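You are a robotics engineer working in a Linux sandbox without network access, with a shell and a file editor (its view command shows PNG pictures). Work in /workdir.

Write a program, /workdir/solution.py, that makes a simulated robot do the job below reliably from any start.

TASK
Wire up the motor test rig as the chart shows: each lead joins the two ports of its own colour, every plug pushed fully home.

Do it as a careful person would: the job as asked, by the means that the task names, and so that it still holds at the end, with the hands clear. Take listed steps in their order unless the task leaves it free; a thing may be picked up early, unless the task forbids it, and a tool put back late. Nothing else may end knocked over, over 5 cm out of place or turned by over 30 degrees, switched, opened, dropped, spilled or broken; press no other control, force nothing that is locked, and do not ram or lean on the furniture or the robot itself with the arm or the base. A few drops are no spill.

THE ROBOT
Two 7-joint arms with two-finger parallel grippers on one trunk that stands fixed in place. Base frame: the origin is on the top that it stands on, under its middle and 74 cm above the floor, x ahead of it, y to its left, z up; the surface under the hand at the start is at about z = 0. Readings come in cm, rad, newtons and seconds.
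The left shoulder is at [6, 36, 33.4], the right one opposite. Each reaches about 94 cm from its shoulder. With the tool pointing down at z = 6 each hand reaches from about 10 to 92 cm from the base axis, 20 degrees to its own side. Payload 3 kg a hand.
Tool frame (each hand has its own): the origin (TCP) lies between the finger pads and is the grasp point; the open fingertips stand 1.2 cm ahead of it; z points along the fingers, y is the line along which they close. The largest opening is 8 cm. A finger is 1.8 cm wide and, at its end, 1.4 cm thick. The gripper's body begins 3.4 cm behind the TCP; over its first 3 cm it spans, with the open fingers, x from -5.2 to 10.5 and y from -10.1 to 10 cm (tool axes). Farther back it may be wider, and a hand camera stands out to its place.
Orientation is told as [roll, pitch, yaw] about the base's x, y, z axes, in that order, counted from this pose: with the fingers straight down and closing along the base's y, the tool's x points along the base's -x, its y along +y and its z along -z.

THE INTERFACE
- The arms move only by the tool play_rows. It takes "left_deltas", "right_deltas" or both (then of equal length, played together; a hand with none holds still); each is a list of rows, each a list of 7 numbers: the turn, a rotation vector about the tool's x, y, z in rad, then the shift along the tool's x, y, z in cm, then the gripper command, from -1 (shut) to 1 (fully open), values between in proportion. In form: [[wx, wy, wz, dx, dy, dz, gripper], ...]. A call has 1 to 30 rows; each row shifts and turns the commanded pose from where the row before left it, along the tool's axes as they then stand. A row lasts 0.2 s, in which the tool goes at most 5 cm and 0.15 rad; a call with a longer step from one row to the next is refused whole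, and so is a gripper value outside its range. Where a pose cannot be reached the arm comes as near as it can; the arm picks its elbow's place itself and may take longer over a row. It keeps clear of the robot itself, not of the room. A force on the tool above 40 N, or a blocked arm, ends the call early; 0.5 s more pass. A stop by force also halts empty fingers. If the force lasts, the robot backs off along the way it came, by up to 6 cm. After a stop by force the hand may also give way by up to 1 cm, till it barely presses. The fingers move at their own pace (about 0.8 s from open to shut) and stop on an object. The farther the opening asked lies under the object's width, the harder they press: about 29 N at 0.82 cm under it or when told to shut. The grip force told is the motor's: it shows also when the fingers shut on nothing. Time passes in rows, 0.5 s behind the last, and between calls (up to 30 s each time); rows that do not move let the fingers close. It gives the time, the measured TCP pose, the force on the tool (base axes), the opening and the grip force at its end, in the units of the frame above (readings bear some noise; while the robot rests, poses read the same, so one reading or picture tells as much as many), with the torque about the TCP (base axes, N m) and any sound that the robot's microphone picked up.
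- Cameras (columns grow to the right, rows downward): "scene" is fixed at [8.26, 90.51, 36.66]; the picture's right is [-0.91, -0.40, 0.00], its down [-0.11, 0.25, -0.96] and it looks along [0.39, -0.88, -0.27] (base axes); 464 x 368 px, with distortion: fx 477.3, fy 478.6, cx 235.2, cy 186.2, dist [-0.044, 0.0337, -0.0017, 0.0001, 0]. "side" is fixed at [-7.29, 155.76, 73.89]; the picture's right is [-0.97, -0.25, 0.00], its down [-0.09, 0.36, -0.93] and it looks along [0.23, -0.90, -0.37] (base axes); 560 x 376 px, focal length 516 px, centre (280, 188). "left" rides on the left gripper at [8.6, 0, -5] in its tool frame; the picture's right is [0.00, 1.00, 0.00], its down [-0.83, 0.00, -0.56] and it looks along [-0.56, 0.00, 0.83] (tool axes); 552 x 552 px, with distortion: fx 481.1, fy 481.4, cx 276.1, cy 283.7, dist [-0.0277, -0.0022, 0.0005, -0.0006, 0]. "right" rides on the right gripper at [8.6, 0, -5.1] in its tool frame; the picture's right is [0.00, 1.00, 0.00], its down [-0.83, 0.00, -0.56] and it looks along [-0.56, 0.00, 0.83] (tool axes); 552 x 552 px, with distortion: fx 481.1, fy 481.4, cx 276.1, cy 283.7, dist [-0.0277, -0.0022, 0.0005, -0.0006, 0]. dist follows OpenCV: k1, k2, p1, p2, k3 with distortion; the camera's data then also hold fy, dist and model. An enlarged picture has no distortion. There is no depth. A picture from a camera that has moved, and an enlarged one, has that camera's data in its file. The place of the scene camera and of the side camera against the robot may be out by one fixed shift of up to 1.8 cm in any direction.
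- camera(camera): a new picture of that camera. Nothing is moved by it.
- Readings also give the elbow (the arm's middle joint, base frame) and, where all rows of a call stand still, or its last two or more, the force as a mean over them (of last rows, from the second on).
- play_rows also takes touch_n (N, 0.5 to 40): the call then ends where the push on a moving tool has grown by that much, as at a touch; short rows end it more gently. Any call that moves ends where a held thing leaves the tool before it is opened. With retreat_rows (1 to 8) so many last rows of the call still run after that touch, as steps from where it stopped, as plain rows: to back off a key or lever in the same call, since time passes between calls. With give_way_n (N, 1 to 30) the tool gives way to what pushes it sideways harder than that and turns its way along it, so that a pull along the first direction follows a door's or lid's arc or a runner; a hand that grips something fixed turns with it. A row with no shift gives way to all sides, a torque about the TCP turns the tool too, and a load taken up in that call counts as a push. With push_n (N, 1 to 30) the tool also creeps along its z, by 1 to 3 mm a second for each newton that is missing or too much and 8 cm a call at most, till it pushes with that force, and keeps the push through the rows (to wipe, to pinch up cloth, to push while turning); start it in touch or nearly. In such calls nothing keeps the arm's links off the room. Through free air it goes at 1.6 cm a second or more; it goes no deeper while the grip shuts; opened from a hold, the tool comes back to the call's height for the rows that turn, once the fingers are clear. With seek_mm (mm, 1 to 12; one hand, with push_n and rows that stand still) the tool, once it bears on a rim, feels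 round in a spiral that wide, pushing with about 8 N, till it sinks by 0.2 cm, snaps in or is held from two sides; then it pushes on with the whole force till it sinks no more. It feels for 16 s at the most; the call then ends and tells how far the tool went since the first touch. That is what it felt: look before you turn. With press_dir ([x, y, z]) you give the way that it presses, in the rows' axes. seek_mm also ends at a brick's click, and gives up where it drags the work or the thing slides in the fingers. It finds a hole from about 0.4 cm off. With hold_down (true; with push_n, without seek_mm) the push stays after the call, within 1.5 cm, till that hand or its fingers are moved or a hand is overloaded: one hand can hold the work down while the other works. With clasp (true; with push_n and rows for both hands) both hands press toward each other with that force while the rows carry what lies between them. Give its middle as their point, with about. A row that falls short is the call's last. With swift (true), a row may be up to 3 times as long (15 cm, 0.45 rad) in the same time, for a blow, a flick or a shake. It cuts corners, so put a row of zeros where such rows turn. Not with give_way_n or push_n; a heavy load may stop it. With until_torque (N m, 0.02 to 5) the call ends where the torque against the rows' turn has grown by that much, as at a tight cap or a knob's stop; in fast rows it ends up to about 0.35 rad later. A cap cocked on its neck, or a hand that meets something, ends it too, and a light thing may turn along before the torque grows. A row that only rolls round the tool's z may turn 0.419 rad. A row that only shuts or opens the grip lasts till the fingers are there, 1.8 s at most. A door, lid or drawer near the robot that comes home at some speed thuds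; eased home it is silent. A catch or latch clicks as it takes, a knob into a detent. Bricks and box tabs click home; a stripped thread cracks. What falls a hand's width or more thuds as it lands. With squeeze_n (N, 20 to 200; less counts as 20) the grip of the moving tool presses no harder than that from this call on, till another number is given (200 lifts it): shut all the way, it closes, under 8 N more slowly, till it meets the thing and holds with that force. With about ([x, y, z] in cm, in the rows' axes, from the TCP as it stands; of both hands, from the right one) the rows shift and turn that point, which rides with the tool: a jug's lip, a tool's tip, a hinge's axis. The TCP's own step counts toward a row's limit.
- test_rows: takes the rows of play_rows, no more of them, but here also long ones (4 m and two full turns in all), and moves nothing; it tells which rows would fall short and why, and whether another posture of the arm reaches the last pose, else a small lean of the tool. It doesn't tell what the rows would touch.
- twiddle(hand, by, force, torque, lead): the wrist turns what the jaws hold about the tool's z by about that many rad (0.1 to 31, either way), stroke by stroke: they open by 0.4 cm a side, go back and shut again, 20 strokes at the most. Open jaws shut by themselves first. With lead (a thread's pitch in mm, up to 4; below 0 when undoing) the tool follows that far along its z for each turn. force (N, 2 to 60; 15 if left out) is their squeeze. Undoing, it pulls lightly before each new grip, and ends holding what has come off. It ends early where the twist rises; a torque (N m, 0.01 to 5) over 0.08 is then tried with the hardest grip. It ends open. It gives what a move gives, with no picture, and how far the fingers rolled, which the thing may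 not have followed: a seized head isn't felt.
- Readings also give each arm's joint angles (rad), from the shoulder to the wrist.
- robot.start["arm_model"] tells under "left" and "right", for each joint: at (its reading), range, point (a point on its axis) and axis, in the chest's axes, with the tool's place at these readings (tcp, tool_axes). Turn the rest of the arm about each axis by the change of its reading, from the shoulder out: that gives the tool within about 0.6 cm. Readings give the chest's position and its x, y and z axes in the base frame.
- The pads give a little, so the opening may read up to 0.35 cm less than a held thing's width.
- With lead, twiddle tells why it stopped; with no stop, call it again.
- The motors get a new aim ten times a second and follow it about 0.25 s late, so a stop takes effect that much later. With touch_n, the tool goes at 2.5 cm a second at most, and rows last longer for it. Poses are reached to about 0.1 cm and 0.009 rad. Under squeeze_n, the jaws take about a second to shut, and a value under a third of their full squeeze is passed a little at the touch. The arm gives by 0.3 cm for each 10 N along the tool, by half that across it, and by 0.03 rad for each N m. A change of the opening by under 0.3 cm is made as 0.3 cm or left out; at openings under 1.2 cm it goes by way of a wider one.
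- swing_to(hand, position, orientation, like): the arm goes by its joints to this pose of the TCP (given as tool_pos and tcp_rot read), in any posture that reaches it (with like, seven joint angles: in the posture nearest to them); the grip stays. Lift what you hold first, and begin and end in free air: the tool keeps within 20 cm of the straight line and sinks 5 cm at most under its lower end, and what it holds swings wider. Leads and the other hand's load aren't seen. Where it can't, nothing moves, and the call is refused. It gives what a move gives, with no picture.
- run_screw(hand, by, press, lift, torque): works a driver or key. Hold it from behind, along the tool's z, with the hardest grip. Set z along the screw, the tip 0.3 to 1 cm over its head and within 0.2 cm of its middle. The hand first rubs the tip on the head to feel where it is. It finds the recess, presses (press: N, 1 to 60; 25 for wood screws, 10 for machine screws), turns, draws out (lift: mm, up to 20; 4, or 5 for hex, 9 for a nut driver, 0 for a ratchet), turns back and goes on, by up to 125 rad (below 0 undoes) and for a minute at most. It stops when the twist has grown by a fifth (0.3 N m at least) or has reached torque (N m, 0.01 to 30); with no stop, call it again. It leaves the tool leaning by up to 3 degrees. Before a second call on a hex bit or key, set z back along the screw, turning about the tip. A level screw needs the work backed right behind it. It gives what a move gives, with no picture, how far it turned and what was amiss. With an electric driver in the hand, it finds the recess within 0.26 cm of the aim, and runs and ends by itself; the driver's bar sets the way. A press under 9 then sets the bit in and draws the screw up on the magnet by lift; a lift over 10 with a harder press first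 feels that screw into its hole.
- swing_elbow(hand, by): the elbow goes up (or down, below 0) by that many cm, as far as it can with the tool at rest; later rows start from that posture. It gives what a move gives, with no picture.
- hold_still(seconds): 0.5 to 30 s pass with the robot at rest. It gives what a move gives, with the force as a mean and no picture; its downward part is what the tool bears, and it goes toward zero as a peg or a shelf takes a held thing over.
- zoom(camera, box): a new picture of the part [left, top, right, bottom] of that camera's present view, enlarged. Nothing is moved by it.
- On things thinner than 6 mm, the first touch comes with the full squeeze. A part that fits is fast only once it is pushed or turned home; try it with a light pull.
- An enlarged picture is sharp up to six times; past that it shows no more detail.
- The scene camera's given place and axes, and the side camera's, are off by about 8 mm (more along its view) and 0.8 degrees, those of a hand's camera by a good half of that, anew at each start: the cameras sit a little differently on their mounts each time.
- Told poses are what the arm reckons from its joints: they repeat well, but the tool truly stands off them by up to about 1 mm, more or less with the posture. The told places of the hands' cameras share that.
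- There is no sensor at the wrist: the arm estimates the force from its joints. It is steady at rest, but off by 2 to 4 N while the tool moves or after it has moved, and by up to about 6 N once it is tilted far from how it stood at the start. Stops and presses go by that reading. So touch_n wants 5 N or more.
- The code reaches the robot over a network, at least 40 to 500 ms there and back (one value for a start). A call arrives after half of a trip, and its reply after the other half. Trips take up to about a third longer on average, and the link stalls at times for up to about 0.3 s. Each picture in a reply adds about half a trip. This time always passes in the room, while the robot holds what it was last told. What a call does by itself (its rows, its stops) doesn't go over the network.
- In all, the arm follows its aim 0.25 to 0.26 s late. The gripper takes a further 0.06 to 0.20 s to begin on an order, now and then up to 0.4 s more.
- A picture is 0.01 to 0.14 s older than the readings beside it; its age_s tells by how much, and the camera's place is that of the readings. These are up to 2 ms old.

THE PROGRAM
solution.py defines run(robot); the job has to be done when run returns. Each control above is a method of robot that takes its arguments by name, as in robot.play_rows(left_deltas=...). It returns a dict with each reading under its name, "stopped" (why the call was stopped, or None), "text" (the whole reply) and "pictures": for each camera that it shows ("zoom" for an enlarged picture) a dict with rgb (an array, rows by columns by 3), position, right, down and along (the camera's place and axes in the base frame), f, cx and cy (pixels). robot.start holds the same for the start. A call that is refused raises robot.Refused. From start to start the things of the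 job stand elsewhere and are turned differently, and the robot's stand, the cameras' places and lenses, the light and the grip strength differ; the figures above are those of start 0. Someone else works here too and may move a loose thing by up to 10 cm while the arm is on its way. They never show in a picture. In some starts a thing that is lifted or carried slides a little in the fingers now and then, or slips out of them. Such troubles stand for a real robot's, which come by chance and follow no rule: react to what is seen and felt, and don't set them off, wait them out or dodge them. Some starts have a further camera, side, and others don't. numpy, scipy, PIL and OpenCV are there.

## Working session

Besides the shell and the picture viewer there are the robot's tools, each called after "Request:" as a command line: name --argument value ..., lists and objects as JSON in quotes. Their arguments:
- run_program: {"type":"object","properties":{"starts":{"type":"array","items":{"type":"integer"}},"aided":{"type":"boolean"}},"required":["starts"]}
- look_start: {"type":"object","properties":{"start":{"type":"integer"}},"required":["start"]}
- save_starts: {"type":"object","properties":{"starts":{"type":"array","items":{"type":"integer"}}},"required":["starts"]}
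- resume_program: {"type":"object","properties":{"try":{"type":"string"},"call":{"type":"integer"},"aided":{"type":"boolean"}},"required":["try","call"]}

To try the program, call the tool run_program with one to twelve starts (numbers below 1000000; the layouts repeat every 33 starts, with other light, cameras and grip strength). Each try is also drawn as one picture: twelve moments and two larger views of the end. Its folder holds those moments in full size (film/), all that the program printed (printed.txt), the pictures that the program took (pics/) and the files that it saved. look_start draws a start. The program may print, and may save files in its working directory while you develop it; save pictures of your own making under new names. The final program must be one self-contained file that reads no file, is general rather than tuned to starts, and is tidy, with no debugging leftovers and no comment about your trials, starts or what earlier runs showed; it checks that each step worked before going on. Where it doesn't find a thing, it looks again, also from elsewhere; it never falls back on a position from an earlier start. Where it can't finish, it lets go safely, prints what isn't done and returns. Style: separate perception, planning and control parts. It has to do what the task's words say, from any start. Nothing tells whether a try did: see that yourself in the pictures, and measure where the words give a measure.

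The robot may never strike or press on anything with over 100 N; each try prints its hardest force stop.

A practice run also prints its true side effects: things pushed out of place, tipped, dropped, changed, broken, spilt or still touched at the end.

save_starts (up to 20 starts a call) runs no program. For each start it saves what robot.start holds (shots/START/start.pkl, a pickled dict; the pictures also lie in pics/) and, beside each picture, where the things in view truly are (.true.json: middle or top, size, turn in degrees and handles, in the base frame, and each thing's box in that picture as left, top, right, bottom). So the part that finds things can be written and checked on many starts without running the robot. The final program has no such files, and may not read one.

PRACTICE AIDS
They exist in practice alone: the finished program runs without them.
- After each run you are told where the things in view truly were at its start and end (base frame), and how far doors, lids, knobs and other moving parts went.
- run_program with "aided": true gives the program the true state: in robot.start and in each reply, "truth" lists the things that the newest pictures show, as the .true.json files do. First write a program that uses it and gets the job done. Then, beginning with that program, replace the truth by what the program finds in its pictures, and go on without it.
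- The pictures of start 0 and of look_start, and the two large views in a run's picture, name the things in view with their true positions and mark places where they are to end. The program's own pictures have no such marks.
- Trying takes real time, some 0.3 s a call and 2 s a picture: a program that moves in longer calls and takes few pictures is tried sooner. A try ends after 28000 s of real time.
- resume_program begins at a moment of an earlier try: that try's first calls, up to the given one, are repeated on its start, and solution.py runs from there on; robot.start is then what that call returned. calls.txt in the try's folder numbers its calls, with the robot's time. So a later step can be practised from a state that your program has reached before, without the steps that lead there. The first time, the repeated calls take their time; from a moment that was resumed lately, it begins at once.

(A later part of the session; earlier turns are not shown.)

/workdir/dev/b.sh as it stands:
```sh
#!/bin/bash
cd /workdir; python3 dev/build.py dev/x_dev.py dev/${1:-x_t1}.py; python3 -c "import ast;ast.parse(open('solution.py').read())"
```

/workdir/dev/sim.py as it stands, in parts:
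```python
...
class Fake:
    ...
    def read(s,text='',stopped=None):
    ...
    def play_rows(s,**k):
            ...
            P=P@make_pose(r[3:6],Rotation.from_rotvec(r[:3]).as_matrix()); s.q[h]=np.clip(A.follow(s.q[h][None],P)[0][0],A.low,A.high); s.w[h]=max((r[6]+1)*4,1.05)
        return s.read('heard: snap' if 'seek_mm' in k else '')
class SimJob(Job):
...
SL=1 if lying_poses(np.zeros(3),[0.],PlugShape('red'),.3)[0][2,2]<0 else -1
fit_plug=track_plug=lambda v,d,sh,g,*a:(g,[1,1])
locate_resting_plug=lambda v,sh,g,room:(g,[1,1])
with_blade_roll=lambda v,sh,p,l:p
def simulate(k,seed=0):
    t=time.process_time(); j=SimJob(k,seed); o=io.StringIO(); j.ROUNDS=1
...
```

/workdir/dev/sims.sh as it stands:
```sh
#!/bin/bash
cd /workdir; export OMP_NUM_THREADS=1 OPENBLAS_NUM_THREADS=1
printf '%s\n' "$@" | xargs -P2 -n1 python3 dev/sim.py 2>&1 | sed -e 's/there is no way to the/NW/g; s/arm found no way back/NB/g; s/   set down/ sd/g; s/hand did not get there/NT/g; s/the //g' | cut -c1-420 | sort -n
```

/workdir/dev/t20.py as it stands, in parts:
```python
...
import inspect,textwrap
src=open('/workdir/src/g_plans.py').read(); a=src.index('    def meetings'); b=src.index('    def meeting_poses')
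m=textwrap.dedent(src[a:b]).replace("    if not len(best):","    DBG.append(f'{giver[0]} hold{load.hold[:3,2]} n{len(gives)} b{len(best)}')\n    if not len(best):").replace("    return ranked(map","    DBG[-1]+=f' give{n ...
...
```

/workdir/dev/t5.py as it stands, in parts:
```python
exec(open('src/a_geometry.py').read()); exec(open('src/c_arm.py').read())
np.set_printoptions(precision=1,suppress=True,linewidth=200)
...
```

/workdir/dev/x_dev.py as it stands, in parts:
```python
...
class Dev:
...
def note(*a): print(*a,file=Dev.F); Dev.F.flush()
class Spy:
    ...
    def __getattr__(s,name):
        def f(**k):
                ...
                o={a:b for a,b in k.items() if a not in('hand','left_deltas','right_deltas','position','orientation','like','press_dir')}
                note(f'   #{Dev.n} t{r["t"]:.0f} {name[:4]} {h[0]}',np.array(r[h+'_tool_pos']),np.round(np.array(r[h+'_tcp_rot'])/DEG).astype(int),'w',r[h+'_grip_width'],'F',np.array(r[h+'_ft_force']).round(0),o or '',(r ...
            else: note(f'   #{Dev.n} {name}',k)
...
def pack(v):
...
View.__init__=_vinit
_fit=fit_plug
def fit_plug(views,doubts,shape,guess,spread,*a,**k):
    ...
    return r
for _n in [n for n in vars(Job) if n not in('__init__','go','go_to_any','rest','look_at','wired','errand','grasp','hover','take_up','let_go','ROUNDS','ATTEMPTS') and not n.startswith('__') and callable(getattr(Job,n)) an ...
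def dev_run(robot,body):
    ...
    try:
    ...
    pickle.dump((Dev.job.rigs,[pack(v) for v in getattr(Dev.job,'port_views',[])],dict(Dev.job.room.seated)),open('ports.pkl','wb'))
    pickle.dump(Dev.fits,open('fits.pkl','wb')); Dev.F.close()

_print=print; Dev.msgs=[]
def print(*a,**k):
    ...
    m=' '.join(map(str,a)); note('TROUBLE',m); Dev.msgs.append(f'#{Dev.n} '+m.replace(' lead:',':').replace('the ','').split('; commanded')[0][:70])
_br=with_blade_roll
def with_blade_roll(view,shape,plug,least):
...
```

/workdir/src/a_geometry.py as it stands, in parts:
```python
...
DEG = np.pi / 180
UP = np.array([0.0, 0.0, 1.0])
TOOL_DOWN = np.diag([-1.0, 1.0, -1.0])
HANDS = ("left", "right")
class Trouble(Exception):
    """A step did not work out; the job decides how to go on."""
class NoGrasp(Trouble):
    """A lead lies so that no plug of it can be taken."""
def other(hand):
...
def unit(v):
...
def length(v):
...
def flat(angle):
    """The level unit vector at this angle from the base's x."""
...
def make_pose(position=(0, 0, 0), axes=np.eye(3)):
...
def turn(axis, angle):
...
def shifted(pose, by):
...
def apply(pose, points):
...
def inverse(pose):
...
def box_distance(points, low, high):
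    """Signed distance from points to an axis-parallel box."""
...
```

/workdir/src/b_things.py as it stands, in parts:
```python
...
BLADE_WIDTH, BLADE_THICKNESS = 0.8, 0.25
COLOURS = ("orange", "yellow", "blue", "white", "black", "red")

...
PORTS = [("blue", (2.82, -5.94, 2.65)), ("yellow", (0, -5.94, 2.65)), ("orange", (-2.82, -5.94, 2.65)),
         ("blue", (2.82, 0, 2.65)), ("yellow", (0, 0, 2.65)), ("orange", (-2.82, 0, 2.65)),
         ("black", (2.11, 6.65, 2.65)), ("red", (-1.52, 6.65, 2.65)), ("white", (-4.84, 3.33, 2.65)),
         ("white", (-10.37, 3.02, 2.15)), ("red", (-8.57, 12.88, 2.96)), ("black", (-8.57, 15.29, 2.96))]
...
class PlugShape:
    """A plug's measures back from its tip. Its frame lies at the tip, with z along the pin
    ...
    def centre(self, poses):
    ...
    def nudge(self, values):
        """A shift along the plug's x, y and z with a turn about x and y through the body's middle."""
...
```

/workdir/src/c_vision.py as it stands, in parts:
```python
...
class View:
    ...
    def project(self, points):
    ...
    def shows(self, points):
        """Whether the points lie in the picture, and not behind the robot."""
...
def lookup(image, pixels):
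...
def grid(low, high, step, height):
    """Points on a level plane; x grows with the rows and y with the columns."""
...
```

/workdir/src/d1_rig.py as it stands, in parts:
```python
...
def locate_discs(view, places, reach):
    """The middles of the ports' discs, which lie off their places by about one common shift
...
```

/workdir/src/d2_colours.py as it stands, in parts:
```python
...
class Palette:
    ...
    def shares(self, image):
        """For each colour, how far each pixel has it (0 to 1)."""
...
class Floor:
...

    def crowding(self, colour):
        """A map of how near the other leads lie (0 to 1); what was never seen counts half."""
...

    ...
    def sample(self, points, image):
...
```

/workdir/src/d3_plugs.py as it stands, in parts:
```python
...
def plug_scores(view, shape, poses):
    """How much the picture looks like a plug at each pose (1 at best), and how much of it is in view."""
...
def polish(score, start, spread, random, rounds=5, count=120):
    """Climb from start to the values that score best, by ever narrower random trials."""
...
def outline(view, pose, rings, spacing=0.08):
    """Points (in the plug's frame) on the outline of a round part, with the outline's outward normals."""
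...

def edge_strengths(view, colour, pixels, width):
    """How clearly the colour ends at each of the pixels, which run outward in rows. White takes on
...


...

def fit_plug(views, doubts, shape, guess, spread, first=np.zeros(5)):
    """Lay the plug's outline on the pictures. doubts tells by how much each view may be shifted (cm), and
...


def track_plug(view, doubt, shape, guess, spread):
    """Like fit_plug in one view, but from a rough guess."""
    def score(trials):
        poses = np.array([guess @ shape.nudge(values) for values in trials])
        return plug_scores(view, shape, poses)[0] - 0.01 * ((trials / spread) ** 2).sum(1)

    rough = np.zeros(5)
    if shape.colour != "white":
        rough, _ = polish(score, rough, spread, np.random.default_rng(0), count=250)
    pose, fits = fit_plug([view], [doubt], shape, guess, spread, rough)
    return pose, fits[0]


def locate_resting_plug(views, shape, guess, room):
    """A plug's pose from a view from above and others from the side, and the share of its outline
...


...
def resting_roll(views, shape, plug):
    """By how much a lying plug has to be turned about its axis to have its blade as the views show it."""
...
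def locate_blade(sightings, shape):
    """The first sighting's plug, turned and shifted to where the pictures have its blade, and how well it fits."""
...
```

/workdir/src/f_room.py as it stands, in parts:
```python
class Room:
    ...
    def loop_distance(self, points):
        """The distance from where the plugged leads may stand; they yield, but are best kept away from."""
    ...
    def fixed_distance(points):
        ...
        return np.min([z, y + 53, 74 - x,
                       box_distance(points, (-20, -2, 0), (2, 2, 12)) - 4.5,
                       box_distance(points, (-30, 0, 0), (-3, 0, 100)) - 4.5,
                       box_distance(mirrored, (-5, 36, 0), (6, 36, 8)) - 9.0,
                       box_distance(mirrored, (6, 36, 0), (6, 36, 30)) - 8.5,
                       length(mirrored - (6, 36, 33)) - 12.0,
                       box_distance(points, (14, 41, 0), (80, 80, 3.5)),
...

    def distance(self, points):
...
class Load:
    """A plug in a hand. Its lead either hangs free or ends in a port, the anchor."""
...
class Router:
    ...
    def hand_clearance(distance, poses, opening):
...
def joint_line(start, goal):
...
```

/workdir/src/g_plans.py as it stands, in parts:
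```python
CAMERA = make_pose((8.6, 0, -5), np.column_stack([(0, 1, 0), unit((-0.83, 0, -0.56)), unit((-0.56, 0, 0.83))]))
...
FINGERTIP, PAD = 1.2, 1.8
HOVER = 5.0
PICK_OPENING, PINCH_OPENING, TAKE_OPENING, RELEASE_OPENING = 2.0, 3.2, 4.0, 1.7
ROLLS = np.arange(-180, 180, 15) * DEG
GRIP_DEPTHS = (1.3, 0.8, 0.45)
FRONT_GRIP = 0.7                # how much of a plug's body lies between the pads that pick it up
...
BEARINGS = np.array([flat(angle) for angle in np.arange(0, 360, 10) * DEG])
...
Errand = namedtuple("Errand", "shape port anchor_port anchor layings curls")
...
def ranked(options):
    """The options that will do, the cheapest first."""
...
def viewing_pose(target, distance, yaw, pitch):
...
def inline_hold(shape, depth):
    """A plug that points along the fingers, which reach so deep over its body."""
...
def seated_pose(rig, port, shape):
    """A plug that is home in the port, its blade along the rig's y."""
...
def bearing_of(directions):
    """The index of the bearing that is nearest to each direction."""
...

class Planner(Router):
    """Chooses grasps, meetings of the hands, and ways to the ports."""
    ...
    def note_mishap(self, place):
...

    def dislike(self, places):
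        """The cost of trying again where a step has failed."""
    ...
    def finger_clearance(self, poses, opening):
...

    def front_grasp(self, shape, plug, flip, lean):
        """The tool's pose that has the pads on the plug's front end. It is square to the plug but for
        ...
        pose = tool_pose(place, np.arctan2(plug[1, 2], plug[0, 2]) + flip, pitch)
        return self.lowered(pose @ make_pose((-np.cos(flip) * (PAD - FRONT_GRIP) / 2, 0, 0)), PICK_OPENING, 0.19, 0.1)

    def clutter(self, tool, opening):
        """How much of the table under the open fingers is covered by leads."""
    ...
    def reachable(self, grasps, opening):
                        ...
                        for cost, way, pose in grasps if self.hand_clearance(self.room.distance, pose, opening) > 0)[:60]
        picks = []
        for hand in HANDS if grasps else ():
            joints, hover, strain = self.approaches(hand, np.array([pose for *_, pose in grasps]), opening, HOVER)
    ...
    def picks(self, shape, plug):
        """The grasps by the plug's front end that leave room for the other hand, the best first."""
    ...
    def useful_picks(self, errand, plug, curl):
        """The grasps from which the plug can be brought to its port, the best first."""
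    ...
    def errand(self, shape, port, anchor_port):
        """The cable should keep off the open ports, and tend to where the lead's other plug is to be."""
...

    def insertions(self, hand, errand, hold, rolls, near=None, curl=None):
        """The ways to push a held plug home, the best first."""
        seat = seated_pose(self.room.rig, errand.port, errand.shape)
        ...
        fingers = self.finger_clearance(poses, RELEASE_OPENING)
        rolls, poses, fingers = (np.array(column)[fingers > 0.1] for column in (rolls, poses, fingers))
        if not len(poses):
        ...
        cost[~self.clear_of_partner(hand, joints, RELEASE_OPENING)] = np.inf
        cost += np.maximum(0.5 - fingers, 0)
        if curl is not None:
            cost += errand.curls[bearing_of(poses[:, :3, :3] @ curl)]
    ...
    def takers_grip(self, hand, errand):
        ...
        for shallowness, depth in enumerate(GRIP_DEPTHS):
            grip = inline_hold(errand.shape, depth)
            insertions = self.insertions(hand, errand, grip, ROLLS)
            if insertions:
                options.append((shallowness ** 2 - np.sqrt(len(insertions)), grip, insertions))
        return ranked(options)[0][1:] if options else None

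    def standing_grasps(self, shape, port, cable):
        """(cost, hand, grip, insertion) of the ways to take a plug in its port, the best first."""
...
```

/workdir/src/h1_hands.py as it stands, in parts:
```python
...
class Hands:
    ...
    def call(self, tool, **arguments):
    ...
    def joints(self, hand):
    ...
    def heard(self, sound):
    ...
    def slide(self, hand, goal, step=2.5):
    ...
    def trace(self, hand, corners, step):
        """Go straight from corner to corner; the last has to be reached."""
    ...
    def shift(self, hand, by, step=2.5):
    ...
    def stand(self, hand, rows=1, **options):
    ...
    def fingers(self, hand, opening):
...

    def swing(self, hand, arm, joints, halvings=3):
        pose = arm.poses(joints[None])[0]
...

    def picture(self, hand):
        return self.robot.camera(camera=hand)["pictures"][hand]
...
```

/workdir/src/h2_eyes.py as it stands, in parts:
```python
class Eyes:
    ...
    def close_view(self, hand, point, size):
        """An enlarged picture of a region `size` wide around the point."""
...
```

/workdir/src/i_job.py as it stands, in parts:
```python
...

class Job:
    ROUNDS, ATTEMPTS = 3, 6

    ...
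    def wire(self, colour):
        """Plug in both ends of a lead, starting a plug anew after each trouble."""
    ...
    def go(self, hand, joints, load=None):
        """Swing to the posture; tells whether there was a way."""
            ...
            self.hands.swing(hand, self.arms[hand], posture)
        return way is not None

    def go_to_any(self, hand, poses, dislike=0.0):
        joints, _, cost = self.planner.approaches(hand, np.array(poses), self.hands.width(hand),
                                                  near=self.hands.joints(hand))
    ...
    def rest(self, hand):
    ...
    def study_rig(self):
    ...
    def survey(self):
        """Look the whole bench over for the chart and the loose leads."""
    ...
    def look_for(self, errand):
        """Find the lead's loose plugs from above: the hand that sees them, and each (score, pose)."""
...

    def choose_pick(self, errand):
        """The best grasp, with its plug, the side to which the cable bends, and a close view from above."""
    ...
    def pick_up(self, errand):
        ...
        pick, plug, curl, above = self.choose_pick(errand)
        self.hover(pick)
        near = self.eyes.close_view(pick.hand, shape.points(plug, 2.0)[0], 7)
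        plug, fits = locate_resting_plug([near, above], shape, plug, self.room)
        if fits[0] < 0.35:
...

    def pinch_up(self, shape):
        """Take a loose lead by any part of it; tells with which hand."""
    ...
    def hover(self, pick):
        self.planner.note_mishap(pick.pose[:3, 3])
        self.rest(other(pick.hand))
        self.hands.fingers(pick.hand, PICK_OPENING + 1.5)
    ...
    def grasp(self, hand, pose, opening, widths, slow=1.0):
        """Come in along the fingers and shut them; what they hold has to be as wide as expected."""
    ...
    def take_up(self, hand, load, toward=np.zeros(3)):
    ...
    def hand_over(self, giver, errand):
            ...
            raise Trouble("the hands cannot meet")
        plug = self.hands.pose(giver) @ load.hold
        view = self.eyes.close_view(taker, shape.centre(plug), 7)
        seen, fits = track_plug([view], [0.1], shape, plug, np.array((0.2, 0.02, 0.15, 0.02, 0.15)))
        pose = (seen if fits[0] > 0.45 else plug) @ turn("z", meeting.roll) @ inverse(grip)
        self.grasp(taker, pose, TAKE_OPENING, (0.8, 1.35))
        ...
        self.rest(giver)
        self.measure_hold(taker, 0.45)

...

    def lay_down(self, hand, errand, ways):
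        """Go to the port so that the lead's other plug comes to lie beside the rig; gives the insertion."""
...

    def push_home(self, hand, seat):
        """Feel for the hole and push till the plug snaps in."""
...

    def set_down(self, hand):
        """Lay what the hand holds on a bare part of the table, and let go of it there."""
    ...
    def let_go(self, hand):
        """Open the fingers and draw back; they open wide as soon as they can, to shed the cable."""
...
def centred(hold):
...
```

View /workdir/dev/a.png

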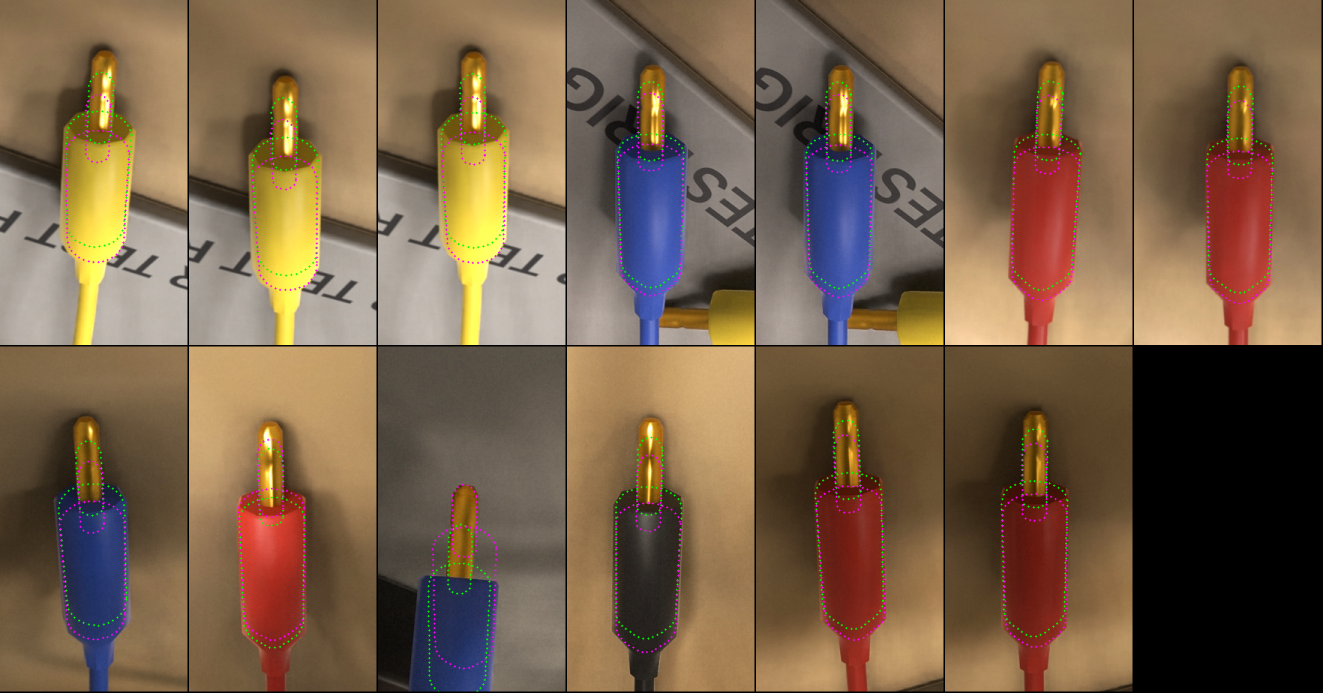

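```bash
cd /workdir && python3 - <<'EOF'
p='src/d3_plugs.py'; s=open(p).read()
a=s.index("def edge_strengths("); b=s.index("def fit_plug(")
s=s[:a]+'''def edge_strengths(view, pixels, width):
    """How clearly the colour changes at each of the pixels, which run in rows (0 to 1)."""
    profiles = np.pad(np.log(lookup(view.image, pixels) + 8), ((0, 0), (width, width), (0, 0)), "edge")
    sums = np.cumsum(profiles, 1)
    return np.tanh(length(2 * sums[:, width:-width] - sums[:, :-2 * width] - sums[:, 2 * width:]) / (0.55 * width))


def edge_terms(view, shape, pose, reach):
    """For points on the plug's outline: how a small move of the plug shifts them outward, their normals,
    and how far out the picture has the edge (cm; NaN where it has none)."""
    face = (shape.pin, shape.radius)
    parts = [([face, (shape.shoulder, shape.radius), (shape.neck, 0.25)], shape.neck - 0.05)]
    if not shape.keyed:
        parts.append(([(0.05, 0.13), (0.2, 0.2), (shape.pin, 0.2)], shape.pin - 0.35))
    if unit(view.place - pose[:3, 3]) @ pose[:3, 2] > 0.25:
        parts.append(([face], shape.neck))
    scale, offsets, rows = view.scale(shape.centre(pose)), np.linspace(-1, 1, 41) * (reach + 0.06), []
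    spacing = offsets[1] - offsets[0]
    for rings, limit in parts:
        points, normals = outline(view, pose, rings)
        used = view.shows(apply(pose, points)) & (-points[:, 2] < limit)
        points, normals = points[used], normals[used]
        pixels = view.project(apply(pose, points))
        steps = edge_strengths(view, pixels[:, None] + normals[:, None] * offsets[:, None] * scale,
                               max(int(0.11 / spacing), 3))
        at = np.clip((steps - 0.2 * np.abs(offsets) / reach).argmax(1), 1, len(offsets) - 2)
        before, peak, after = (np.take_along_axis(steps, at[:, None] + d, 1)[:, 0] for d in (-1, 0, 1))
        fraction = np.clip((before - after) / np.minimum(2 * (before + after - 2 * peak), -1e-6), -0.5, 0.5)
        found = np.where(peak > 0.35, offsets[at] + (fraction + 0.5) * spacing, np.nan)
        moves = [view.project(apply(pose @ shape.nudge(0.01 * axis), points)) - pixels for axis in np.eye(5)]
        rows.append(((np.array(moves) * normals).sum(-1).T / (0.01 * scale), normals, found))
    return [np.concatenate(column) for column in zip(*rows)]


'''+s[b:]
a=s.index("def track_plug("); b=s.index("def locate_resting_plug(")
s=s[:a]+'''def track_plug(view, doubt, shape, guess, spread):
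    """Like fit_plug in one view, for a plug that may also have slid well away from the guess."""
    def score(trials):
        poses = np.array([guess @ shape.nudge(values) for values in trials])
        return plug_scores(view, shape, poses)[0] - 0.01 * ((trials / spread) ** 2).sum(1)

    rough, _ = polish(score, np.zeros(5), np.array(spread), np.random.default_rng(0), count=250)
    (near, near_fits), (far, far_fits) = (fit_plug([view], [doubt], shape, guess, spread, first)
                                          for first in (np.zeros(5), rough))
    return (far, far_fits[0]) if far_fits[0] > near_fits[0] + 0.1 else (near, near_fits[0])


'''+s[b:]
open(p,'w').write(s)

p='src/f_room.py'; s=open(p).read()
s=s.replace('''box_distance(points, (-20, -2, 0), (2, 2, 12)) - 4.5''','''box_distance(points, (-20, -2, 0), (2, 2, 12)) - 6.5''')
s=s.replace('''(-3, 0, 100)) - 4.5''','''(-3, 0, 100)) - 6.5''')
s=s.replace('''(6, 36, 8)) - 9.0''','''(6, 36, 8)) - 11.2''').replace('''(6, 36, 30)) - 8.5''','''(6, 36, 30)) - 10.7''').replace('''(6, 36, 33)) - 12.0''','''(6, 36, 33)) - 14.0''')
open(p,'w').write(s)

p='src/h1_hands.py'; s=open(p).read()
a=s.index("    def swing("); b=s.index("    def picture(")
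s=s[:a]+'''    def press(self, hand, force, **options):
        """Push straight down till the force is reached; tells whether a plug snapped in."""
        self.stand(hand, 2, push_n=force, press_dir=(-self.pose(hand)[2, :3]).tolist(), **options)
        return self.heard("snap")

    def swing(self, hand, arm, joints):
        """Go to the posture by the joints; where the robot declines that, lead the tool along the same way."""
        poses = arm.poses(joint_line(self.joints(hand), joints))
        try:
            self.call("swing_to", hand=hand, position=poses[-1, :3, 3].tolist(), like=joints.tolist(),
                      orientation=Rotation.from_matrix(poses[-1, :3, :3] @ TOOL_DOWN).as_euler("xyz").tolist())
        except self.robot.Refused:
            self.trace(hand, poses[1:], 3)
        if self.reading["stopped"]:
            raise Trouble(f"the {hand} arm was stopped ({self.reading['stopped']})")

'''+s[b:]
open(p,'w').write(s)

p='src/d2_colours.py'; s=open(p).read()
s=s.replace('''    def crowding(self, colour):''','''    def cover(self):
        """Maps of what the leads cover, and of what their plugs do."""
        leads = sum(self.shares[colour] for colour in COLOURS)
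        return leads, cv2.morphologyEx(leads, cv2.MORPH_OPEN, np.ones((3, 3)))

    def crowding(self, colour):''')
open(p,'w').write(s)

p='src/g_plans.py'; s=open(p).read()
a=s.index("    def clutter("); b=s.index("        picks = []\n        for hand in HANDS if grasps")
s=s[:a]+'''    def clutter(self, tools, opening):
        """The cost of what lies under the open fingers: cables give way, but plugs do not."""
        strip = grid((-1, opening / 2 + 0.05), (1.01, opening / 2 + 1.5), 0.2, FINGERTIP).reshape(-1, 3)
        points = apply(tools, np.vstack([strip, strip * (1, -1, 1)]))
        leads, plugs = (self.floor.sample(points, cover).mean(-1) for cover in self.floor.cover())
        return 20 * leads + 80 * plugs

    def reachable(self, grasps, opening):
        """Picks from (cost, way, pose) of grasps, the best first. Places of repeated failures are left out."""
        poses = np.array([pose for *_, pose in grasps]).reshape(-1, 4, 4)
        dislikes = self.dislike(poses[:, :3, 3])
        fit = (dislikes < 4.5) & (self.hand_clearance(self.room.distance, poses, opening) > 0)
        costs = np.where(fit, dislikes + self.clutter(poses, opening), np.inf)
        grasps = ranked((cost + more, way, pose) for (cost, way, pose), more in zip(grasps, costs))[:60]
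'''+s[b:]
s=s.replace('''            grip = inline_hold(errand.shape, depth)
            insertions = self.insertions(hand, errand, grip, ROLLS)
            if insertions:
                options.append((shallowness ** 2 - np.sqrt(len(insertions)), grip, insertions))''','''            insertions = self.insertions(hand, errand, inline_hold(errand.shape, depth + GRIP_DOUBT), ROLLS)
            if insertions:
                options.append((shallowness ** 2 - np.sqrt(len(insertions)), inline_hold(errand.shape, depth), insertions))''')
s=s.replace('''GRIP_DEPTHS = (1.3, 0.8, 0.45)''','''GRIP_DEPTHS, GRIP_DOUBT = (1.3, 0.8, 0.45), 0.3''')
s=s.replace('''    def standing_grasps(''','''    def entries(self, errand, load, tool, favoured):
        """Ways to bring a plug over its port, each as shifts from the tool's pose at the seat, the best first.

        A plug that comes straight down on a cable traps it; one that comes in from the side pushes it away."""
        shape, mouth = errand.shape, self.room.port(errand.port) + 2 * UP
        last = (shape.pin + 0.4) * UP
        options = [(-4 if load.anchor is None and self.room.loop_distance(mouth) > 1 else -1, 0 * UP, [last])]
        for side in BEARINGS[::3]:
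            for rise in (0, 0.6, 1.5):
                poses = np.array([shifted(tool, last + rise * UP + far * side) for far in np.arange(0.5, 3.6, 0.5)])
                plug = self.room.distance(shape.points(poses @ load.hold, 0, shape.pin + 0.3, shape.shoulder - 0.5))
                if ((plug > (0.35, 0.7, 0.7)).all()
                        and (self.hand_clearance(self.room.distance, poses, 2 * shape.radius) > 0.2).all()):
                    cost = rise - 1.5 - side @ favoured - 0.4 * min(self.room.loop_distance(mouth + 3.5 * side), 2)
                    low = last + rise * UP
                    options.append((cost, side, [3.5 * side + HOVER * UP, 3.5 * side + low, low, last]))
                    break
        while options:
            (_, tried, shifts), *rest = ranked(options)
            options = [(cost + 3 * max(side @ tried, 0) ** 2, side, more) for cost, side, more in rest]
            yield shifts

    def standing_grasps(''')
s=s.replace('''class Planner(Router):''','''class SlotSearch:
    """Where to try next for a slot that should take a blade at the mouth's pose, but may lie a little off."""

    def __init__(self, mouth):
        self.mouth = mouth
        steps = np.arange(-0.48, 0.49, 0.04)
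        self.offsets = np.array(list(itertools.product(steps, steps, np.arange(-15, 16, 3) * DEG)))
        self.chances = (1 + ((self.offsets / (0.12, 0.12, 4 * DEG)) ** 2).sum(1) / 5) ** -4

    def best(self):
        x, y, twist = self.offsets[self.chances.argmax()]
        return self.mouth @ make_pose((x, y, 0)) @ turn("z", twist)

    def rule_out(self, plug):
        for pose in (plug, self.best()):
            tried = inverse(self.mouth) @ pose
            misses = (self.offsets - (*tried[:2, 3], np.arctan2(tried[1, 0], tried[0, 0]))) / (0.09, 0.08, 7 * DEG)
            self.chances *= 1 - (0.9 if pose is plug else 0.3) * np.exp(-(misses ** 2).sum(1) ** 2)


class Planner(Router):''')
open(p,'w').write(s)

p='src/i_job.py'; s=open(p).read()
a=s.index("    def choose_pick("); b=s.index("    def pinch_up(")
s=s[:a]+'''    def look_from_side(self, hand, shape, plug):
        """A close view of a lying plug from its side, in a list that is empty if there is no way to one."""
        middle, yaw = shape.centre(plug), np.arctan2(plug[1, 2], plug[0, 2])
        ways = np.array(list(itertools.product((-90, 90), (0, -25, 25, -50, 50), (0, 10), (26, 33))))
        poses = np.array([viewing_pose(middle, far, yaw + (side + off) * DEG, pitch * DEG)
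                          for side, off, pitch, far in ways])
        rays = middle + np.arange(2, 14, 2)[:, None, None] * unit((poses @ CAMERA)[:, :3, 3] - middle)
        hidden = 5 * (self.room.distance(rays).min(0) < 0.5) + (self.room.loop_distance(rays).min(0) < 0)
        found = self.go_to_any(hand, poses, np.abs(ways) @ (0, 0.03, 0.08, 0.08) + hidden)
        return [self.eyes.close_view(hand, middle + UP, 10)] if found else []

    def choose_pick(self, errand):
        """The best grasp, with its plug, the roll of that plug's blade, and the side to which the cable bends."""
        shape = errand.shape
        hand, found = self.look_for(errand)
        for _, plug, above in ranked((min((pick.cost for pick in self.planner.picks(shape, plug)), default=50) - 5 * score,
                                      plug, self.eyes.close_view(hand, shape.centre(plug), 10)) for score, plug in found):
            views = [above] + self.look_from_side(hand, shape, plug)
            plug, fit = locate_resting_plug(views, shape, plug, self.room)
            if fit > 0.4:
                roll = turn("z", resting_roll(views, shape, plug))
                curl = self.floor.curl(shape, plug) * (errand.anchor is None)
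                for pick in self.planner.useful_picks(errand, plug @ roll, curl):
                    return pick, plug, roll, curl
        raise NoGrasp("no plug can be taken where it lies")

    def pick_up(self, errand):
        """Take a plug by its front end, across the fingers; tells with which hand."""
        shape = errand.shape
        pick, plug, roll, curl = self.choose_pick(errand)
        with self.planner.venture(pick.pose[:3, 3]):
            self.hover(pick)
            near = self.eyes.close_view(pick.hand, shape.points(plug, 2.0)[0], 7)
            plug, (fit,) = fit_plug([near], [1e-3], shape, plug, (0.03, 0.3, 0.2, 0.1, 0.02))
            if fit < 0.4:
                raise Trouble("the plug is not where it was seen")
            pose = self.planner.front_grasp(shape, plug, *pick.way, play=0.0)
            if pose is None:
                raise Trouble("there is no room for the fingers")
            self.grasp(pick.hand, pose, PICK_OPENING, (0.8, 1.35))
        hold = centred(inverse(self.hands.pose(pick.hand)) @ plug @ roll)
        self.take_up(pick.hand, Load(shape, hold, errand.anchor, curl @ pose[:3, :3]))
        return pick.hand

'''+s[b:]
s=s.replace('''        self.hover(pick)
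        self.grasp(pick.hand, pick.pose, PINCH_OPENING, (0.15, 1.6))
''','''        with self.planner.venture(pick.pose[:3, 3]):
            self.hover(pick)
            self.grasp(pick.hand, pick.pose, PINCH_OPENING, (0.15, 1.6))
''')
s=s.replace('''        self.planner.note_mishap(pick.pose[:3, 3])
        self.rest(other(pick.hand))''','''        self.rest(other(pick.hand))''')
s=s.replace('''        seen, fits = track_plug([view], [0.1], shape, plug, np.array((0.2, 0.02, 0.15, 0.02, 0.15)))
        pose = (seen if fits[0] > 0.45 else plug)''','''        seen, fit = track_plug(view, 0.1, shape, plug, (0.2, 0.02, 0.15, 0.02, 0.15))
        pose = (seen if fit > 0.5 else plug)''')
a=s.index("        self.measure_hold(taker, 0.45)"); b=s.index("    def lay_down(")
s=s[:a]+'''        self.measure_hold(taker)

    def measure_hold(self, hand):
        """See how the plug sits in the fingers."""
        load, tool = self.loads[hand], self.hands.pose(hand)
        shape, plug = load.shape, tool @ load.hold
        view = self.eyes.close_view(hand, shape.points(plug, 1.8)[0], 5)
        upright = plug @ turn("z", np.arctan2(load.hold[0, 1], load.hold[0, 0]))
        seen, fit = track_plug(view, 0.03, shape, upright, (0.25, 0.1, 0.25, 0.01, 0.1))
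        if fit < 0.4:
            raise Trouble("the plug sits badly in the fingers")
        seen = seen @ inverse(upright) @ plug
        if shape.keyed:
            blade, likeness = locate_blade([(view, seen)], shape)
            seen = blade if likeness > 0.33 else seen
        load.hold = centred(inverse(tool) @ seen)

    # --- plugging in and putting down --------------------------------------------------------------

    def plug_in(self, hand, errand):
        shape, load, self.room.rig = errand.shape, self.loads[hand], self.rigs[hand]
        ways = self.planner.insertions(hand, errand, load.hold, (0, np.pi) if shape.keyed else ROLLS,
                                       self.hands.joints(hand), load.curl)
        way = self.lay_down(hand, errand, ways) if load.anchor is None else self.go_over_port(hand, ways)
        (self.push_blade_home if shape.keyed else self.push_pin_home)(hand, errand, way.roll)
        self.room.seated[errand.port] = BEARINGS[bearing_of(self.hands.pose(hand)[:3, :3] @ load.curl)]
        if load.anchor is not None:
            self.room.loops.append(self.ports[shape.colour])
        del self.loads[hand]
        self.let_go(hand)
        self.rest(hand)

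    def go_over_port(self, hand, ways):
        """Go to the first of the insertions to which there is a way, and give it."""
        for way in ways[:4]:
            if self.go(hand, way.hover, self.loads[hand]):
                return way
        raise Trouble("there is no way to the port")

'''+s[b:]
s=s.replace('''                return way
        return None

    def push_home''','''                return way
        raise Trouble("there is no way to lay the lead down")

    def push_home''')
a=s.index("    def push_home("); b=s.index("    def set_down(")
s=s[:a]+'''    def push_pin_home(self, hand, errand, roll):
        """Feel for the hole and push till the plug snaps in, coming from another side each time."""
        load, port = self.loads[hand], self.room.port(errand.port)
        seat = seated_pose(self.room.rig, errand.port, errand.shape) @ turn("z", roll)
        favoured = unit((self.spots[errand.shape.colour] - port if load.anchor is None else port - load.anchor) * (1, 1, 0))
        for shifts in itertools.islice(self.planner.entries(errand, load, seat @ inverse(load.hold), favoured), 5):
            self.hands.trace(hand, [shifted(seat @ inverse(load.hold), by) for by in shifts], 0.6)
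            if self.hands.press(hand, 30, seek_mm=4):
                return
            self.hands.slide(hand, shifted(seat @ inverse(load.hold), HOVER * UP), 1.0)
            self.measure_hold(hand)
        raise Trouble("the plug did not snap in")

    def push_blade_home(self, hand, errand, roll):
        """Line the blade up with its slot, tap about for that, and push till the plug snaps in."""
        for _ in range(3):
            mouth = self.line_up_blade(hand, errand, roll)
            if self.tap_for_slot(hand, mouth):
                return
            self.hands.shift(hand, 3.5 * UP, 1.0)
            self.measure_hold(hand)
        raise Trouble("the plug did not snap in")

    def line_up_blade(self, hand, errand, roll):
        """Measure the blade in the fingers against several backgrounds, and the port from close by.
        Gives the plug's pose with its tip in the slot's mouth."""
        load, shape, sightings = self.loads[hand], errand.shape, []
        mouth = shifted(seated_pose(self.room.rig, errand.port, shape), shape.pin * UP)
        for height in (7.5, 5, 2.5):
            self.hands.slide(hand, shifted(mouth @ turn("z", roll) @ inverse(load.hold), height * UP))
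            plug = self.hands.pose(hand) @ load.hold
            sightings.insert(0, (self.eyes.close_view(hand, plug[:3, 3], 4), plug))
        load.hold = inverse(self.hands.pose(hand)) @ locate_blade(sightings, shape)[0]
        self.hands.shift(hand, 1.5 * UP)
        ways = [way for half in (0, np.pi)
                for way in self.planner.insertions(hand, errand, load.hold, [roll + half], self.hands.joints(hand))]
        mouth = mouth @ turn("z", self.go_over_port(hand, ways).roll)
        self.hands.slide(hand, shifted(mouth @ inverse(load.hold), 2.5 * UP))
        place = mouth[:3, 3]
        disc = locate_discs(self.eyes.close_view(hand, place, 5), place[None], 0.2)[0]
        return shifted(mouth, disc - place) if length(disc - place) < 0.3 else mouth

    def tap(self, hand, plug):
        """Set the held plug down lightly at this pose; gives where it came to rest."""
        load, now = self.loads[hand], self.hands.pose(hand)
        goal = shifted(plug @ inverse(load.hold), 0.5 * UP)
        self.hands.trace(hand, [shifted(now, (goal - now)[2, 3] * UP), goal, shifted(goal, -0.25 * UP)], 0.7)
        self.hands.press(hand, TAP_FORCE)
        return self.hands.pose(hand) @ load.hold

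    def tap_for_slot(self, hand, mouth):
        """Tap till the blade sinks into the slot, and push on there; tells whether the plug snapped in.

        The picture leaves the tip's place open along the line of sight, which a tap beside the slot settles."""
        load, search = self.loads[hand], SlotSearch(mouth)
        tip = self.tap(hand, shifted(mouth @ make_pose((0, 0.6, 0)), 0.3 * UP))[:3, 3]
        sight = tip - (self.hands.pose(hand) @ CAMERA)[:3, 3]
        load.hold = shifted(load.hold, (mouth[2, 3] - tip[2]) * sight / sight[2] @ self.hands.pose(hand)[:3, :3])
        level = mouth[2, 3]
        for _ in range(25):
            plug = self.tap(hand, search.best())
            if self.hands.heard("snap") or plug[2, 3] < level - 0.15:
                return self.hands.heard("snap") | self.hands.press(hand, 30)
            search.rule_out(plug)
            level += 0.5 * (plug[2, 3] - level)
        return False

'''+s[b:]
s=s.replace('''class Job:
''','''TAP_FORCE = 10


class Job:
''')
open(p,'w').write(s)

p='src/g_plans.py'; s=open(p).read()
s=s.replace('''    def dislike(self, places):''','''    @contextlib.contextmanager
    def venture(self, place):
        """Note the place if what is done there fails."""
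        try:
            yield
        except Trouble:
            self.note_mishap(place)
            raise

    def dislike(self, places):''')
s=s.replace("def front_grasp(self, shape, plug, flip, lean):","def front_grasp(self, shape, plug, flip, lean, play=0.1):").replace("PICK_OPENING, 0.19, 0.1)","PICK_OPENING, 0.19, play)")
open(p,'w').write(s)
p='src/a_geometry.py'; s=open(p).read(); open(p,'w').write("import contextlib\n"+s)
p='src/b_things.py'; s=open(p).read(); open(p,'w').write(s.replace('("orange", "yellow", "blue", "white", "black", "red")','("white", "blue", "yellow", "orange", "black", "red")'))
EOF
grep -n "play" src/g_plans.py | head
```

```text
181:    def lowered(self, pose, opening, bite, play):
183:        some play left to the room; or None."""
185:        free = self.finger_clearance(poses, opening) > play
188:    def front_grasp(self, shape, plug, flip, lean, play=0.1):
194:        return self.lowered(pose @ make_pose((-np.cos(flip) * (PAD - FRONT_GRIP) / 2, 0, 0)), PICK_OPENING, 0.19, play)
```

```bash
cd /workdir && python3 - <<'EOF'
p='src/d3_plugs.py'; s=open(p).read()
a=s.index("def track_plug("); b=s.index("def locate_resting_plug(")
s=s[:a]+'''def track_plug(view, doubt, shape, tool, hold, spread):
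    """Like fit_plug in one view, for a held plug, which may have slid; spread has its y along the tool's."""
    square = turn("z", np.arctan2(-hold[1, 0], hold[1, 1]))
    guess = tool @ hold @ square

    def score(trials):
        poses = np.array([guess @ shape.nudge(values) for values in trials])
        return plug_scores(view, shape, poses)[0] - 0.01 * ((trials / spread) ** 2).sum(1)

    rough, _ = polish(score, np.zeros(5), np.array(spread), np.random.default_rng(0), count=250)
    near, far = (fit_plug([view], [doubt], shape, guess, spread, first) for first in (np.zeros(5), rough))
    pose, (fit,) = far if far[1][0] > near[1][0] + 0.1 else near
    return pose @ inverse(square), fit


'''+s[b:]
open(p,'w').write(s)
p='src/i_job.py'; s=open(p).read()
s=s.replace('''        plug = self.hands.pose(giver) @ load.hold
        view = self.eyes.close_view(taker, shape.centre(plug), 7)
        seen, fit = track_plug(view, 0.1, shape, plug, (0.2''','''        plug = self.hands.pose(giver) @ load.hold
        view = self.eyes.close_view(taker, shape.centre(plug), 7)
        seen, fit = track_plug(view, 0.1, shape, self.hands.pose(giver), load.hold, (0.2''')
s=s.replace('''        shape, plug = load.shape, tool @ load.hold
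        view = self.eyes.close_view(hand, shape.points(plug, 1.8)[0], 5)
        upright = plug @ turn("z", np.arctan2(load.hold[0, 1], load.hold[0, 0]))
        seen, fit = track_plug(view, 0.03, shape, upright, (0.25''','''        shape = load.shape
        view = self.eyes.close_view(hand, shape.points(tool @ load.hold, 1.8)[0], 5)
        seen, fit = track_plug(view, 0.03, shape, tool, load.hold, (0.25''')
s=s.replace("        seen = seen @ inverse(upright) @ plug\n","")
s=s.replace('''            pose = self.planner.front_grasp(shape, plug, *pick.way, play=0.0)
            if pose is None:
                raise Trouble("there is no room for the fingers")
''','''            for play in (0.1, 0.0, -0.1):
                pose = self.planner.front_grasp(shape, plug, *pick.way, play)
                if pose is not None:
                    break
            else:
                raise Trouble("there is no room for the fingers")
''')
open(p,'w').write(s)

p='dev/x_dev.py'; s=open(p).read()
s=s[:s.index("_br=with_blade_roll")]
a=s.index("_fit=fit_plug"); b=s.index("for _n in [n for")
s=s[:a]+'''def logged(kind,views,shape,guess,pose,fit,**more):
    d=inverse(guess)@pose; c=apply(pose,(0,0,-shape.end/2))
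    T=[t for t in (Dev.truth or []) if t['name']==shape.colour+' plug']
    t=min(T,key=lambda t:length(c-t['centre'])) if T else None
    note('   fit',len(Dev.fits),kind,shape.colour,c,'slope',round(np.arcsin(pose[2,2])/DEG),'moved',shape.centre(d)+shape.middle*UP,d[:2,2],'roll',round(np.arctan2(d[1,0],d[0,0])/DEG),'fit',np.round(fit,2),*(('| err',c-t['centre'],t['tilt']) if t and length(c-t['centre'])<4 else ()))
    Dev.fits.append(dict(kind=kind,views=[pack(v) for v in views],colour=shape.colour,guess=guess,pose=pose,fits=fit,n=Dev.n,**more))
def caller(): return traceback.extract_stack()[-3].name
_fit,_track,_rest,_blade=fit_plug,track_plug,locate_resting_plug,locate_blade
def fit_plug(views,doubts,shape,guess,spread,*a):
    r=_fit(views,doubts,shape,guess,spread,*a)
    if caller()=='pick_up': logged('near',views,shape,guess,*r)
    return r
def track_plug(view,doubt,shape,tool,hold,spread):
    r=_track(view,doubt,shape,tool,hold,spread); logged('over' if caller()=='hand_over' else 'hold',[view],shape,tool@hold,*r,tool=tool); return r
def locate_resting_plug(views,shape,guess,room):
    r=_rest(views,shape,guess,room); logged('rest',views,shape,guess,*r); return r
def locate_blade(S,shape):
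    r=_blade(S,shape); logged('blade',[v for v,_ in S],shape,S[0][1],*r,plugs=[p for _,p in S]); return r
_tap=Job.tap
def _ltap(s,hand,plug):
    Dev.quiet=True
    try: r=_tap(s,hand,plug)
    finally: Dev.quiet=False
    m=min((shifted(seated_pose(s.room.rig,p,PlugShape('white')),.92*UP) for p in (8,9)),key=lambda m:length((m-r)[:3,3])); d=inverse(m)@r; e=inverse(m)@plug
    note(f'   #{Dev.n} tap want',e[:2,3],'got',d[:3,3],'tw',round((np.arctan2(d[1,0],d[0,0])/DEG+90)%180-90),'F',np.round(s.hands.reading[hand+'_ft_force']),'snap'*s.hands.heard('snap')); return r
Job.tap=_ltap
_up=Planner.useful_picks
def _lup(s,errand,plug,curl):
    r=_up(s,errand,plug,curl)
    if not r:
        note('   no useful pick; picks:',len(s.picks(errand.shape,plug)),'state',len(Dev.states))
        Dev.states.append(dict(colour=errand.shape.colour,port=errand.port,anchor_port=errand.anchor_port,plug=plug,curl=curl,room=pickle.dumps(vars(s.room)),seen=s.floor.seen.astype(np.float16),shares={k:v.astype(np.float16) for k,v in s.floor.shares.items()},mishaps=s.mishaps))
    return r
Planner.useful_picks=_lup
'''+s[b:]
s=s.replace("depth=0","depth=0; quiet=False; states=[]").replace("'take_up','let_go',","'take_up','let_go','tap','look_from_side','go_over_port',")
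s=s.replace("                note(f'   #{Dev.n} t{r","                if not Dev.quiet or r['stopped']: note(f'   #{Dev.n} t{r")
s=s.replace("    pickle.dump(Dev.fits,","    pickle.dump(Dev.states,open('states.pkl','wb'))\n    pickle.dump(Dev.fits,")
open(p,'w').write(s)

p='dev/sim.py'; s=open(p).read()
a=s.index("fit_plug=track_plug="); b=s.index("def simulate")
s=s[:a]+'''fit_plug=lambda v,d,sh,g,*a:(g,[1])
track_plug=lambda v,d,sh,t,h,s:(t@h,1)
locate_resting_plug=lambda v,sh,g,room:(g,1)
resting_roll=lambda *a:0.
locate_blade=lambda S,sh:(S[0][1],1)
locate_discs=lambda v,p,r:p
'''+s[b:]
s=s.replace("'heard: snap' if 'seek_mm' in k else ''","'heard: snap' if 'push_n' in k else ''")
open(p,'w').write(s)
EOF
time dev/sims.sh 0 1 2 3 5 6 12 20
```

```text
0 10 38s wh210 bl190 ye260 ye260 bl70 re190 | yellow: NG / orange: NG / sd orange [ 27. -23.] / orange: NG / orange: no part of it can be taken / orange: NG / orange: no part of it can be taken / orange: NG
1 10 39s wh210 bl210 ye240 bl70 re220 re80 | white: NG / sd white [21. 17.] / blue: NG / sd blue [ 49. -27.] / orange: NG / sd orange [ 31. -22.] / orange: NG / orange: no part of it can be taken / orange: NG / orange: no part of it can be taken / orange: NG / red: NG
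2 10 31s wh210 wh150 bl210 ye220 bl70 re190 | white: NG / orange: NG / sd orange [ 27. -22.] / orange: NG / orange: no part of it can be taken / orange: NG / orange: no part of it can be taken / orange: NG
3 10 41s wh210 wh150 bl190 ye250 bl190 re80 | white: NG / sd white [18.  7.] / white: NG / orange: NG / sd orange [ 31. -22.] / orange: NG / orange: no part of it can be taken / orange: NG / orange: no part of it can be taken / orange: NG / red: NG / sd red [ 37. -26.]
5 10 33s wh200 bl240 ye250 bl180 re160 | orange: NG / sd orange [ 27. -23.] / orange: NG / orange: no part of it can be taken / orange: NG / orange: no part of it can be taken / orange: NG
6 6 43s bl190 bl190 bl50 bl50 bl50 bl50 bl50 re30 | white: NG / white: no part of it can be taken / white: NG / white: no part of it can be taken / white: NG / white: no part of it can be taken / blue: NG / yellow: there is no way to lay down / sd yellow [ 37. -22.] / yellow: NG / yellow: no part of it can be taken / yellow: NG / yellow: no part of it can be taken / yellow: NG / orange: NG / sd orange [ 21. -17.] / o
12 10 36s wh140 bl210 ye240 bl80 re220 | blue: NG / sd blue [ 37. -26.] / orange: NG / sd orange [ 27. -23.] / orange: NG / orange: no part of it can be taken / orange: NG / orange: no part of it can be taken / orange: NG
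20 10 40s wh250 wh250 wh250 wh250 bl190 bl210 ye230 bl60 re70 | white: NG / white: NG / white: NG / blue: NG / orange: NG / sd orange [ 31. -22.] / orange: NG / orange: no part of it can be taken / orange: NG / orange: no part of it can be taken / orange: NG
real	2m48.691s
user	5m4.040s
sys	0m3.386s
```

```bash
cd /workdir && cat > dev/t32.py <<'EOF'
exec(open('/workdir/dev/sim.py').read())
j=SimJob(0); P=j.planner
for port,seated in ((2,[]),(2,[8,9]),(2,[1,4]),(2,[0,3,1,4,8,9]),(5,[2,1,4,8,9]),(1,[0,3]),(1,[2,5]),(1,[0,3,2,5]),(4,[1,0,3,2,5,8]),(0,[1,4]),(3,[0,1,4]),(8,[9]),(8,[9,5,7]),(7,[8,6,10]),(10,[11]),(11,[10])):
    j.room.seated={p:flat(0) for p in seated}; sh=PlugShape(PORTS[port][0]); e=Errand(sh,port,*[None]*4); o=[]
    for d in (.45,.75,1.1,1.3,1.6):
        seat=seated_pose(j.room.rig,port,sh); poses=np.array([seat@turn('z',r)@inverse(inline_hold(sh,d)) for r in ROLLS])
        o.append(f"{d}:{(P.finger_clearance(poses,RELEASE_OPENING)>.1).sum()}/{(P.finger_clearance(poses,1.1)>.0).sum()}/"+','.join(str(len(P.insertions(h,e,inline_hold(sh,d),ROLLS))) for h in HANDS))
    print(port,seated,*o)
EOF
python3 dev/t32.py
```

```text
2 [] 0.45:24/24/23,21 0.75:6/8/5,4 1.1:2/4/2,1 1.3:2/2/2,1 1.6:2/2/2,1
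2 [8, 9] 0.45:24/24/23,21 0.75:6/8/5,4 1.1:2/4/2,1 1.3:2/2/2,1 1.6:2/2/2,1
2 [1, 4] 0.45:14/24/14,14 0.75:0/6/0,0 1.1:0/2/0,0 1.3:0/0/0,0 1.6:0/0/0,0
2 [0, 3, 1, 4, 8, 9] 0.45:14/24/14,14 0.75:0/6/0,0 1.1:0/2/0,0 1.3:0/0/0,0 1.6:0/0/0,0
5 [2, 1, 4, 8, 9] 0.45:14/24/14,14 0.75:14/22/14,14 1.1:14/22/14,14 1.3:14/22/14,14 1.6:14/18/14,14
1 [0, 3] 0.45:14/24/14,14 0.75:14/22/14,14 1.1:0/4/0,0 1.3:0/0/0,0 1.6:0/0/0,0
1 [2, 5] 0.45:14/24/14,14 0.75:14/22/14,14 1.1:0/4/0,0 1.3:0/0/0,0 1.6:0/0/0,0
1 [0, 3, 2, 5] 0.45:14/24/14,14 0.75:14/22/14,14 1.1:0/4/0,0 1.3:0/0/0,0 1.6:0/0/0,0
4 [1, 0, 3, 2, 5, 8] 0.45:14/24/14,14 0.75:14/22/14,14 1.1:14/22/14,14 1.3:14/22/14,14 1.6:14/18/14,14
0 [1, 4] 0.45:14/24/14,14 0.75:14/22/14,14 1.1:0/4/0,0 1.3:0/0/0,0 1.6:0/0/0,0
3 [0, 1, 4] 0.45:14/24/14,14 0.75:14/22/14,14 1.1:14/22/14,14 1.3:14/22/14,14 1.6:14/18/14,14
8 [9] 0.45:24/24/21,23 0.75:24/24/21,23 1.1:24/24/22,23 1.3:24/24/22,23 1.6:24/24/22,23
8 [9, 5, 7] 0.45:24/24/21,23 0.75:24/24/21,23 1.1:24/24/22,23 1.3:24/24/22,23 1.6:24/24/22,23
7 [8, 6, 10] 0.45:24/24/21,23 0.75:24/24/21,23 1.1:24/24/21,23 1.3:24/24/21,23 1.6:22/24/20,21
10 [11] 0.45:14/14/2,13 0.75:14/14/2,13 1.1:14/14/1,13 1.3:14/14/1,13 1.6:14/14/2,13
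11 [10] 0.45:14/14/0,13 0.75:14/14/0,13 1.1:14/14/0,13 1.3:14/14/0,13 1.6:14/14/0,13
```

```bash
cd /workdir && python3 - <<'EOF'
p='src/g_plans.py'; s=open(p).read()
s=s.replace("GRIP_DEPTHS, GRIP_DOUBT = (1.3, 0.8, 0.45), 0.3","GRIP_DEPTHS = (1.3, 0.72, 0.4)")
s=s.replace('''            insertions = self.insertions(hand, errand, inline_hold(errand.shape, depth + GRIP_DOUBT), ROLLS)
            if insertions:
                options.append((shallowness ** 2 - np.sqrt(len(insertions)), inline_hold(errand.shape, depth), insertions))''','''            grip = inline_hold(errand.shape, depth)
            insertions = self.insertions(hand, errand, grip, ROLLS, play=0.2)
            if insertions:
                options.append((shallowness ** 2 - np.sqrt(len(insertions)), grip, insertions))''')
s=s.replace('''    def insertions(self, hand, errand, hold, rolls, near=None, curl=None):
        """The ways to push a held plug home, the best first."""''','''    def insertions(self, hand, errand, hold, rolls, near=None, curl=None, play=-0.15):
        """The ways to push a held plug home that leave the fingers so much play, the best first."""''')
s=s.replace("np.array(column)[fingers > 0.1]","np.array(column)[fingers > play]")
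s=s.replace("        cost += np.maximum(0.5 - fingers, 0)\n","        cost += np.maximum(0.5 - fingers, 0) + 20 * np.maximum(0.1 - fingers, 0)\n")
open(p,'w').write(s)
p='src/b_things.py'; s=open(p).read(); open(p,'w').write(s.replace('("white", "blue", "yellow", "orange", "black", "red")','("white", "orange", "blue", "yellow", "black", "red")'))
EOF
cat > dev/x_t2.py <<'EOF'
def run(robot):
    def body(job):
        job.ATTEMPTS=3; job.study_rig(); job.survey(); job.wire('white')
    dev_run(robot,body)
    _print(len(Dev.job.room.seated),'cpu',round(time.process_time()),' / '.join(Dev.msgs)[:600])
EOF
dev/b.sh x_t2; (dev/sims.sh 0 1 2 3 5 6 12 20 > dev/sims.txt 2>&1 &)
```

```text
(no output)
```

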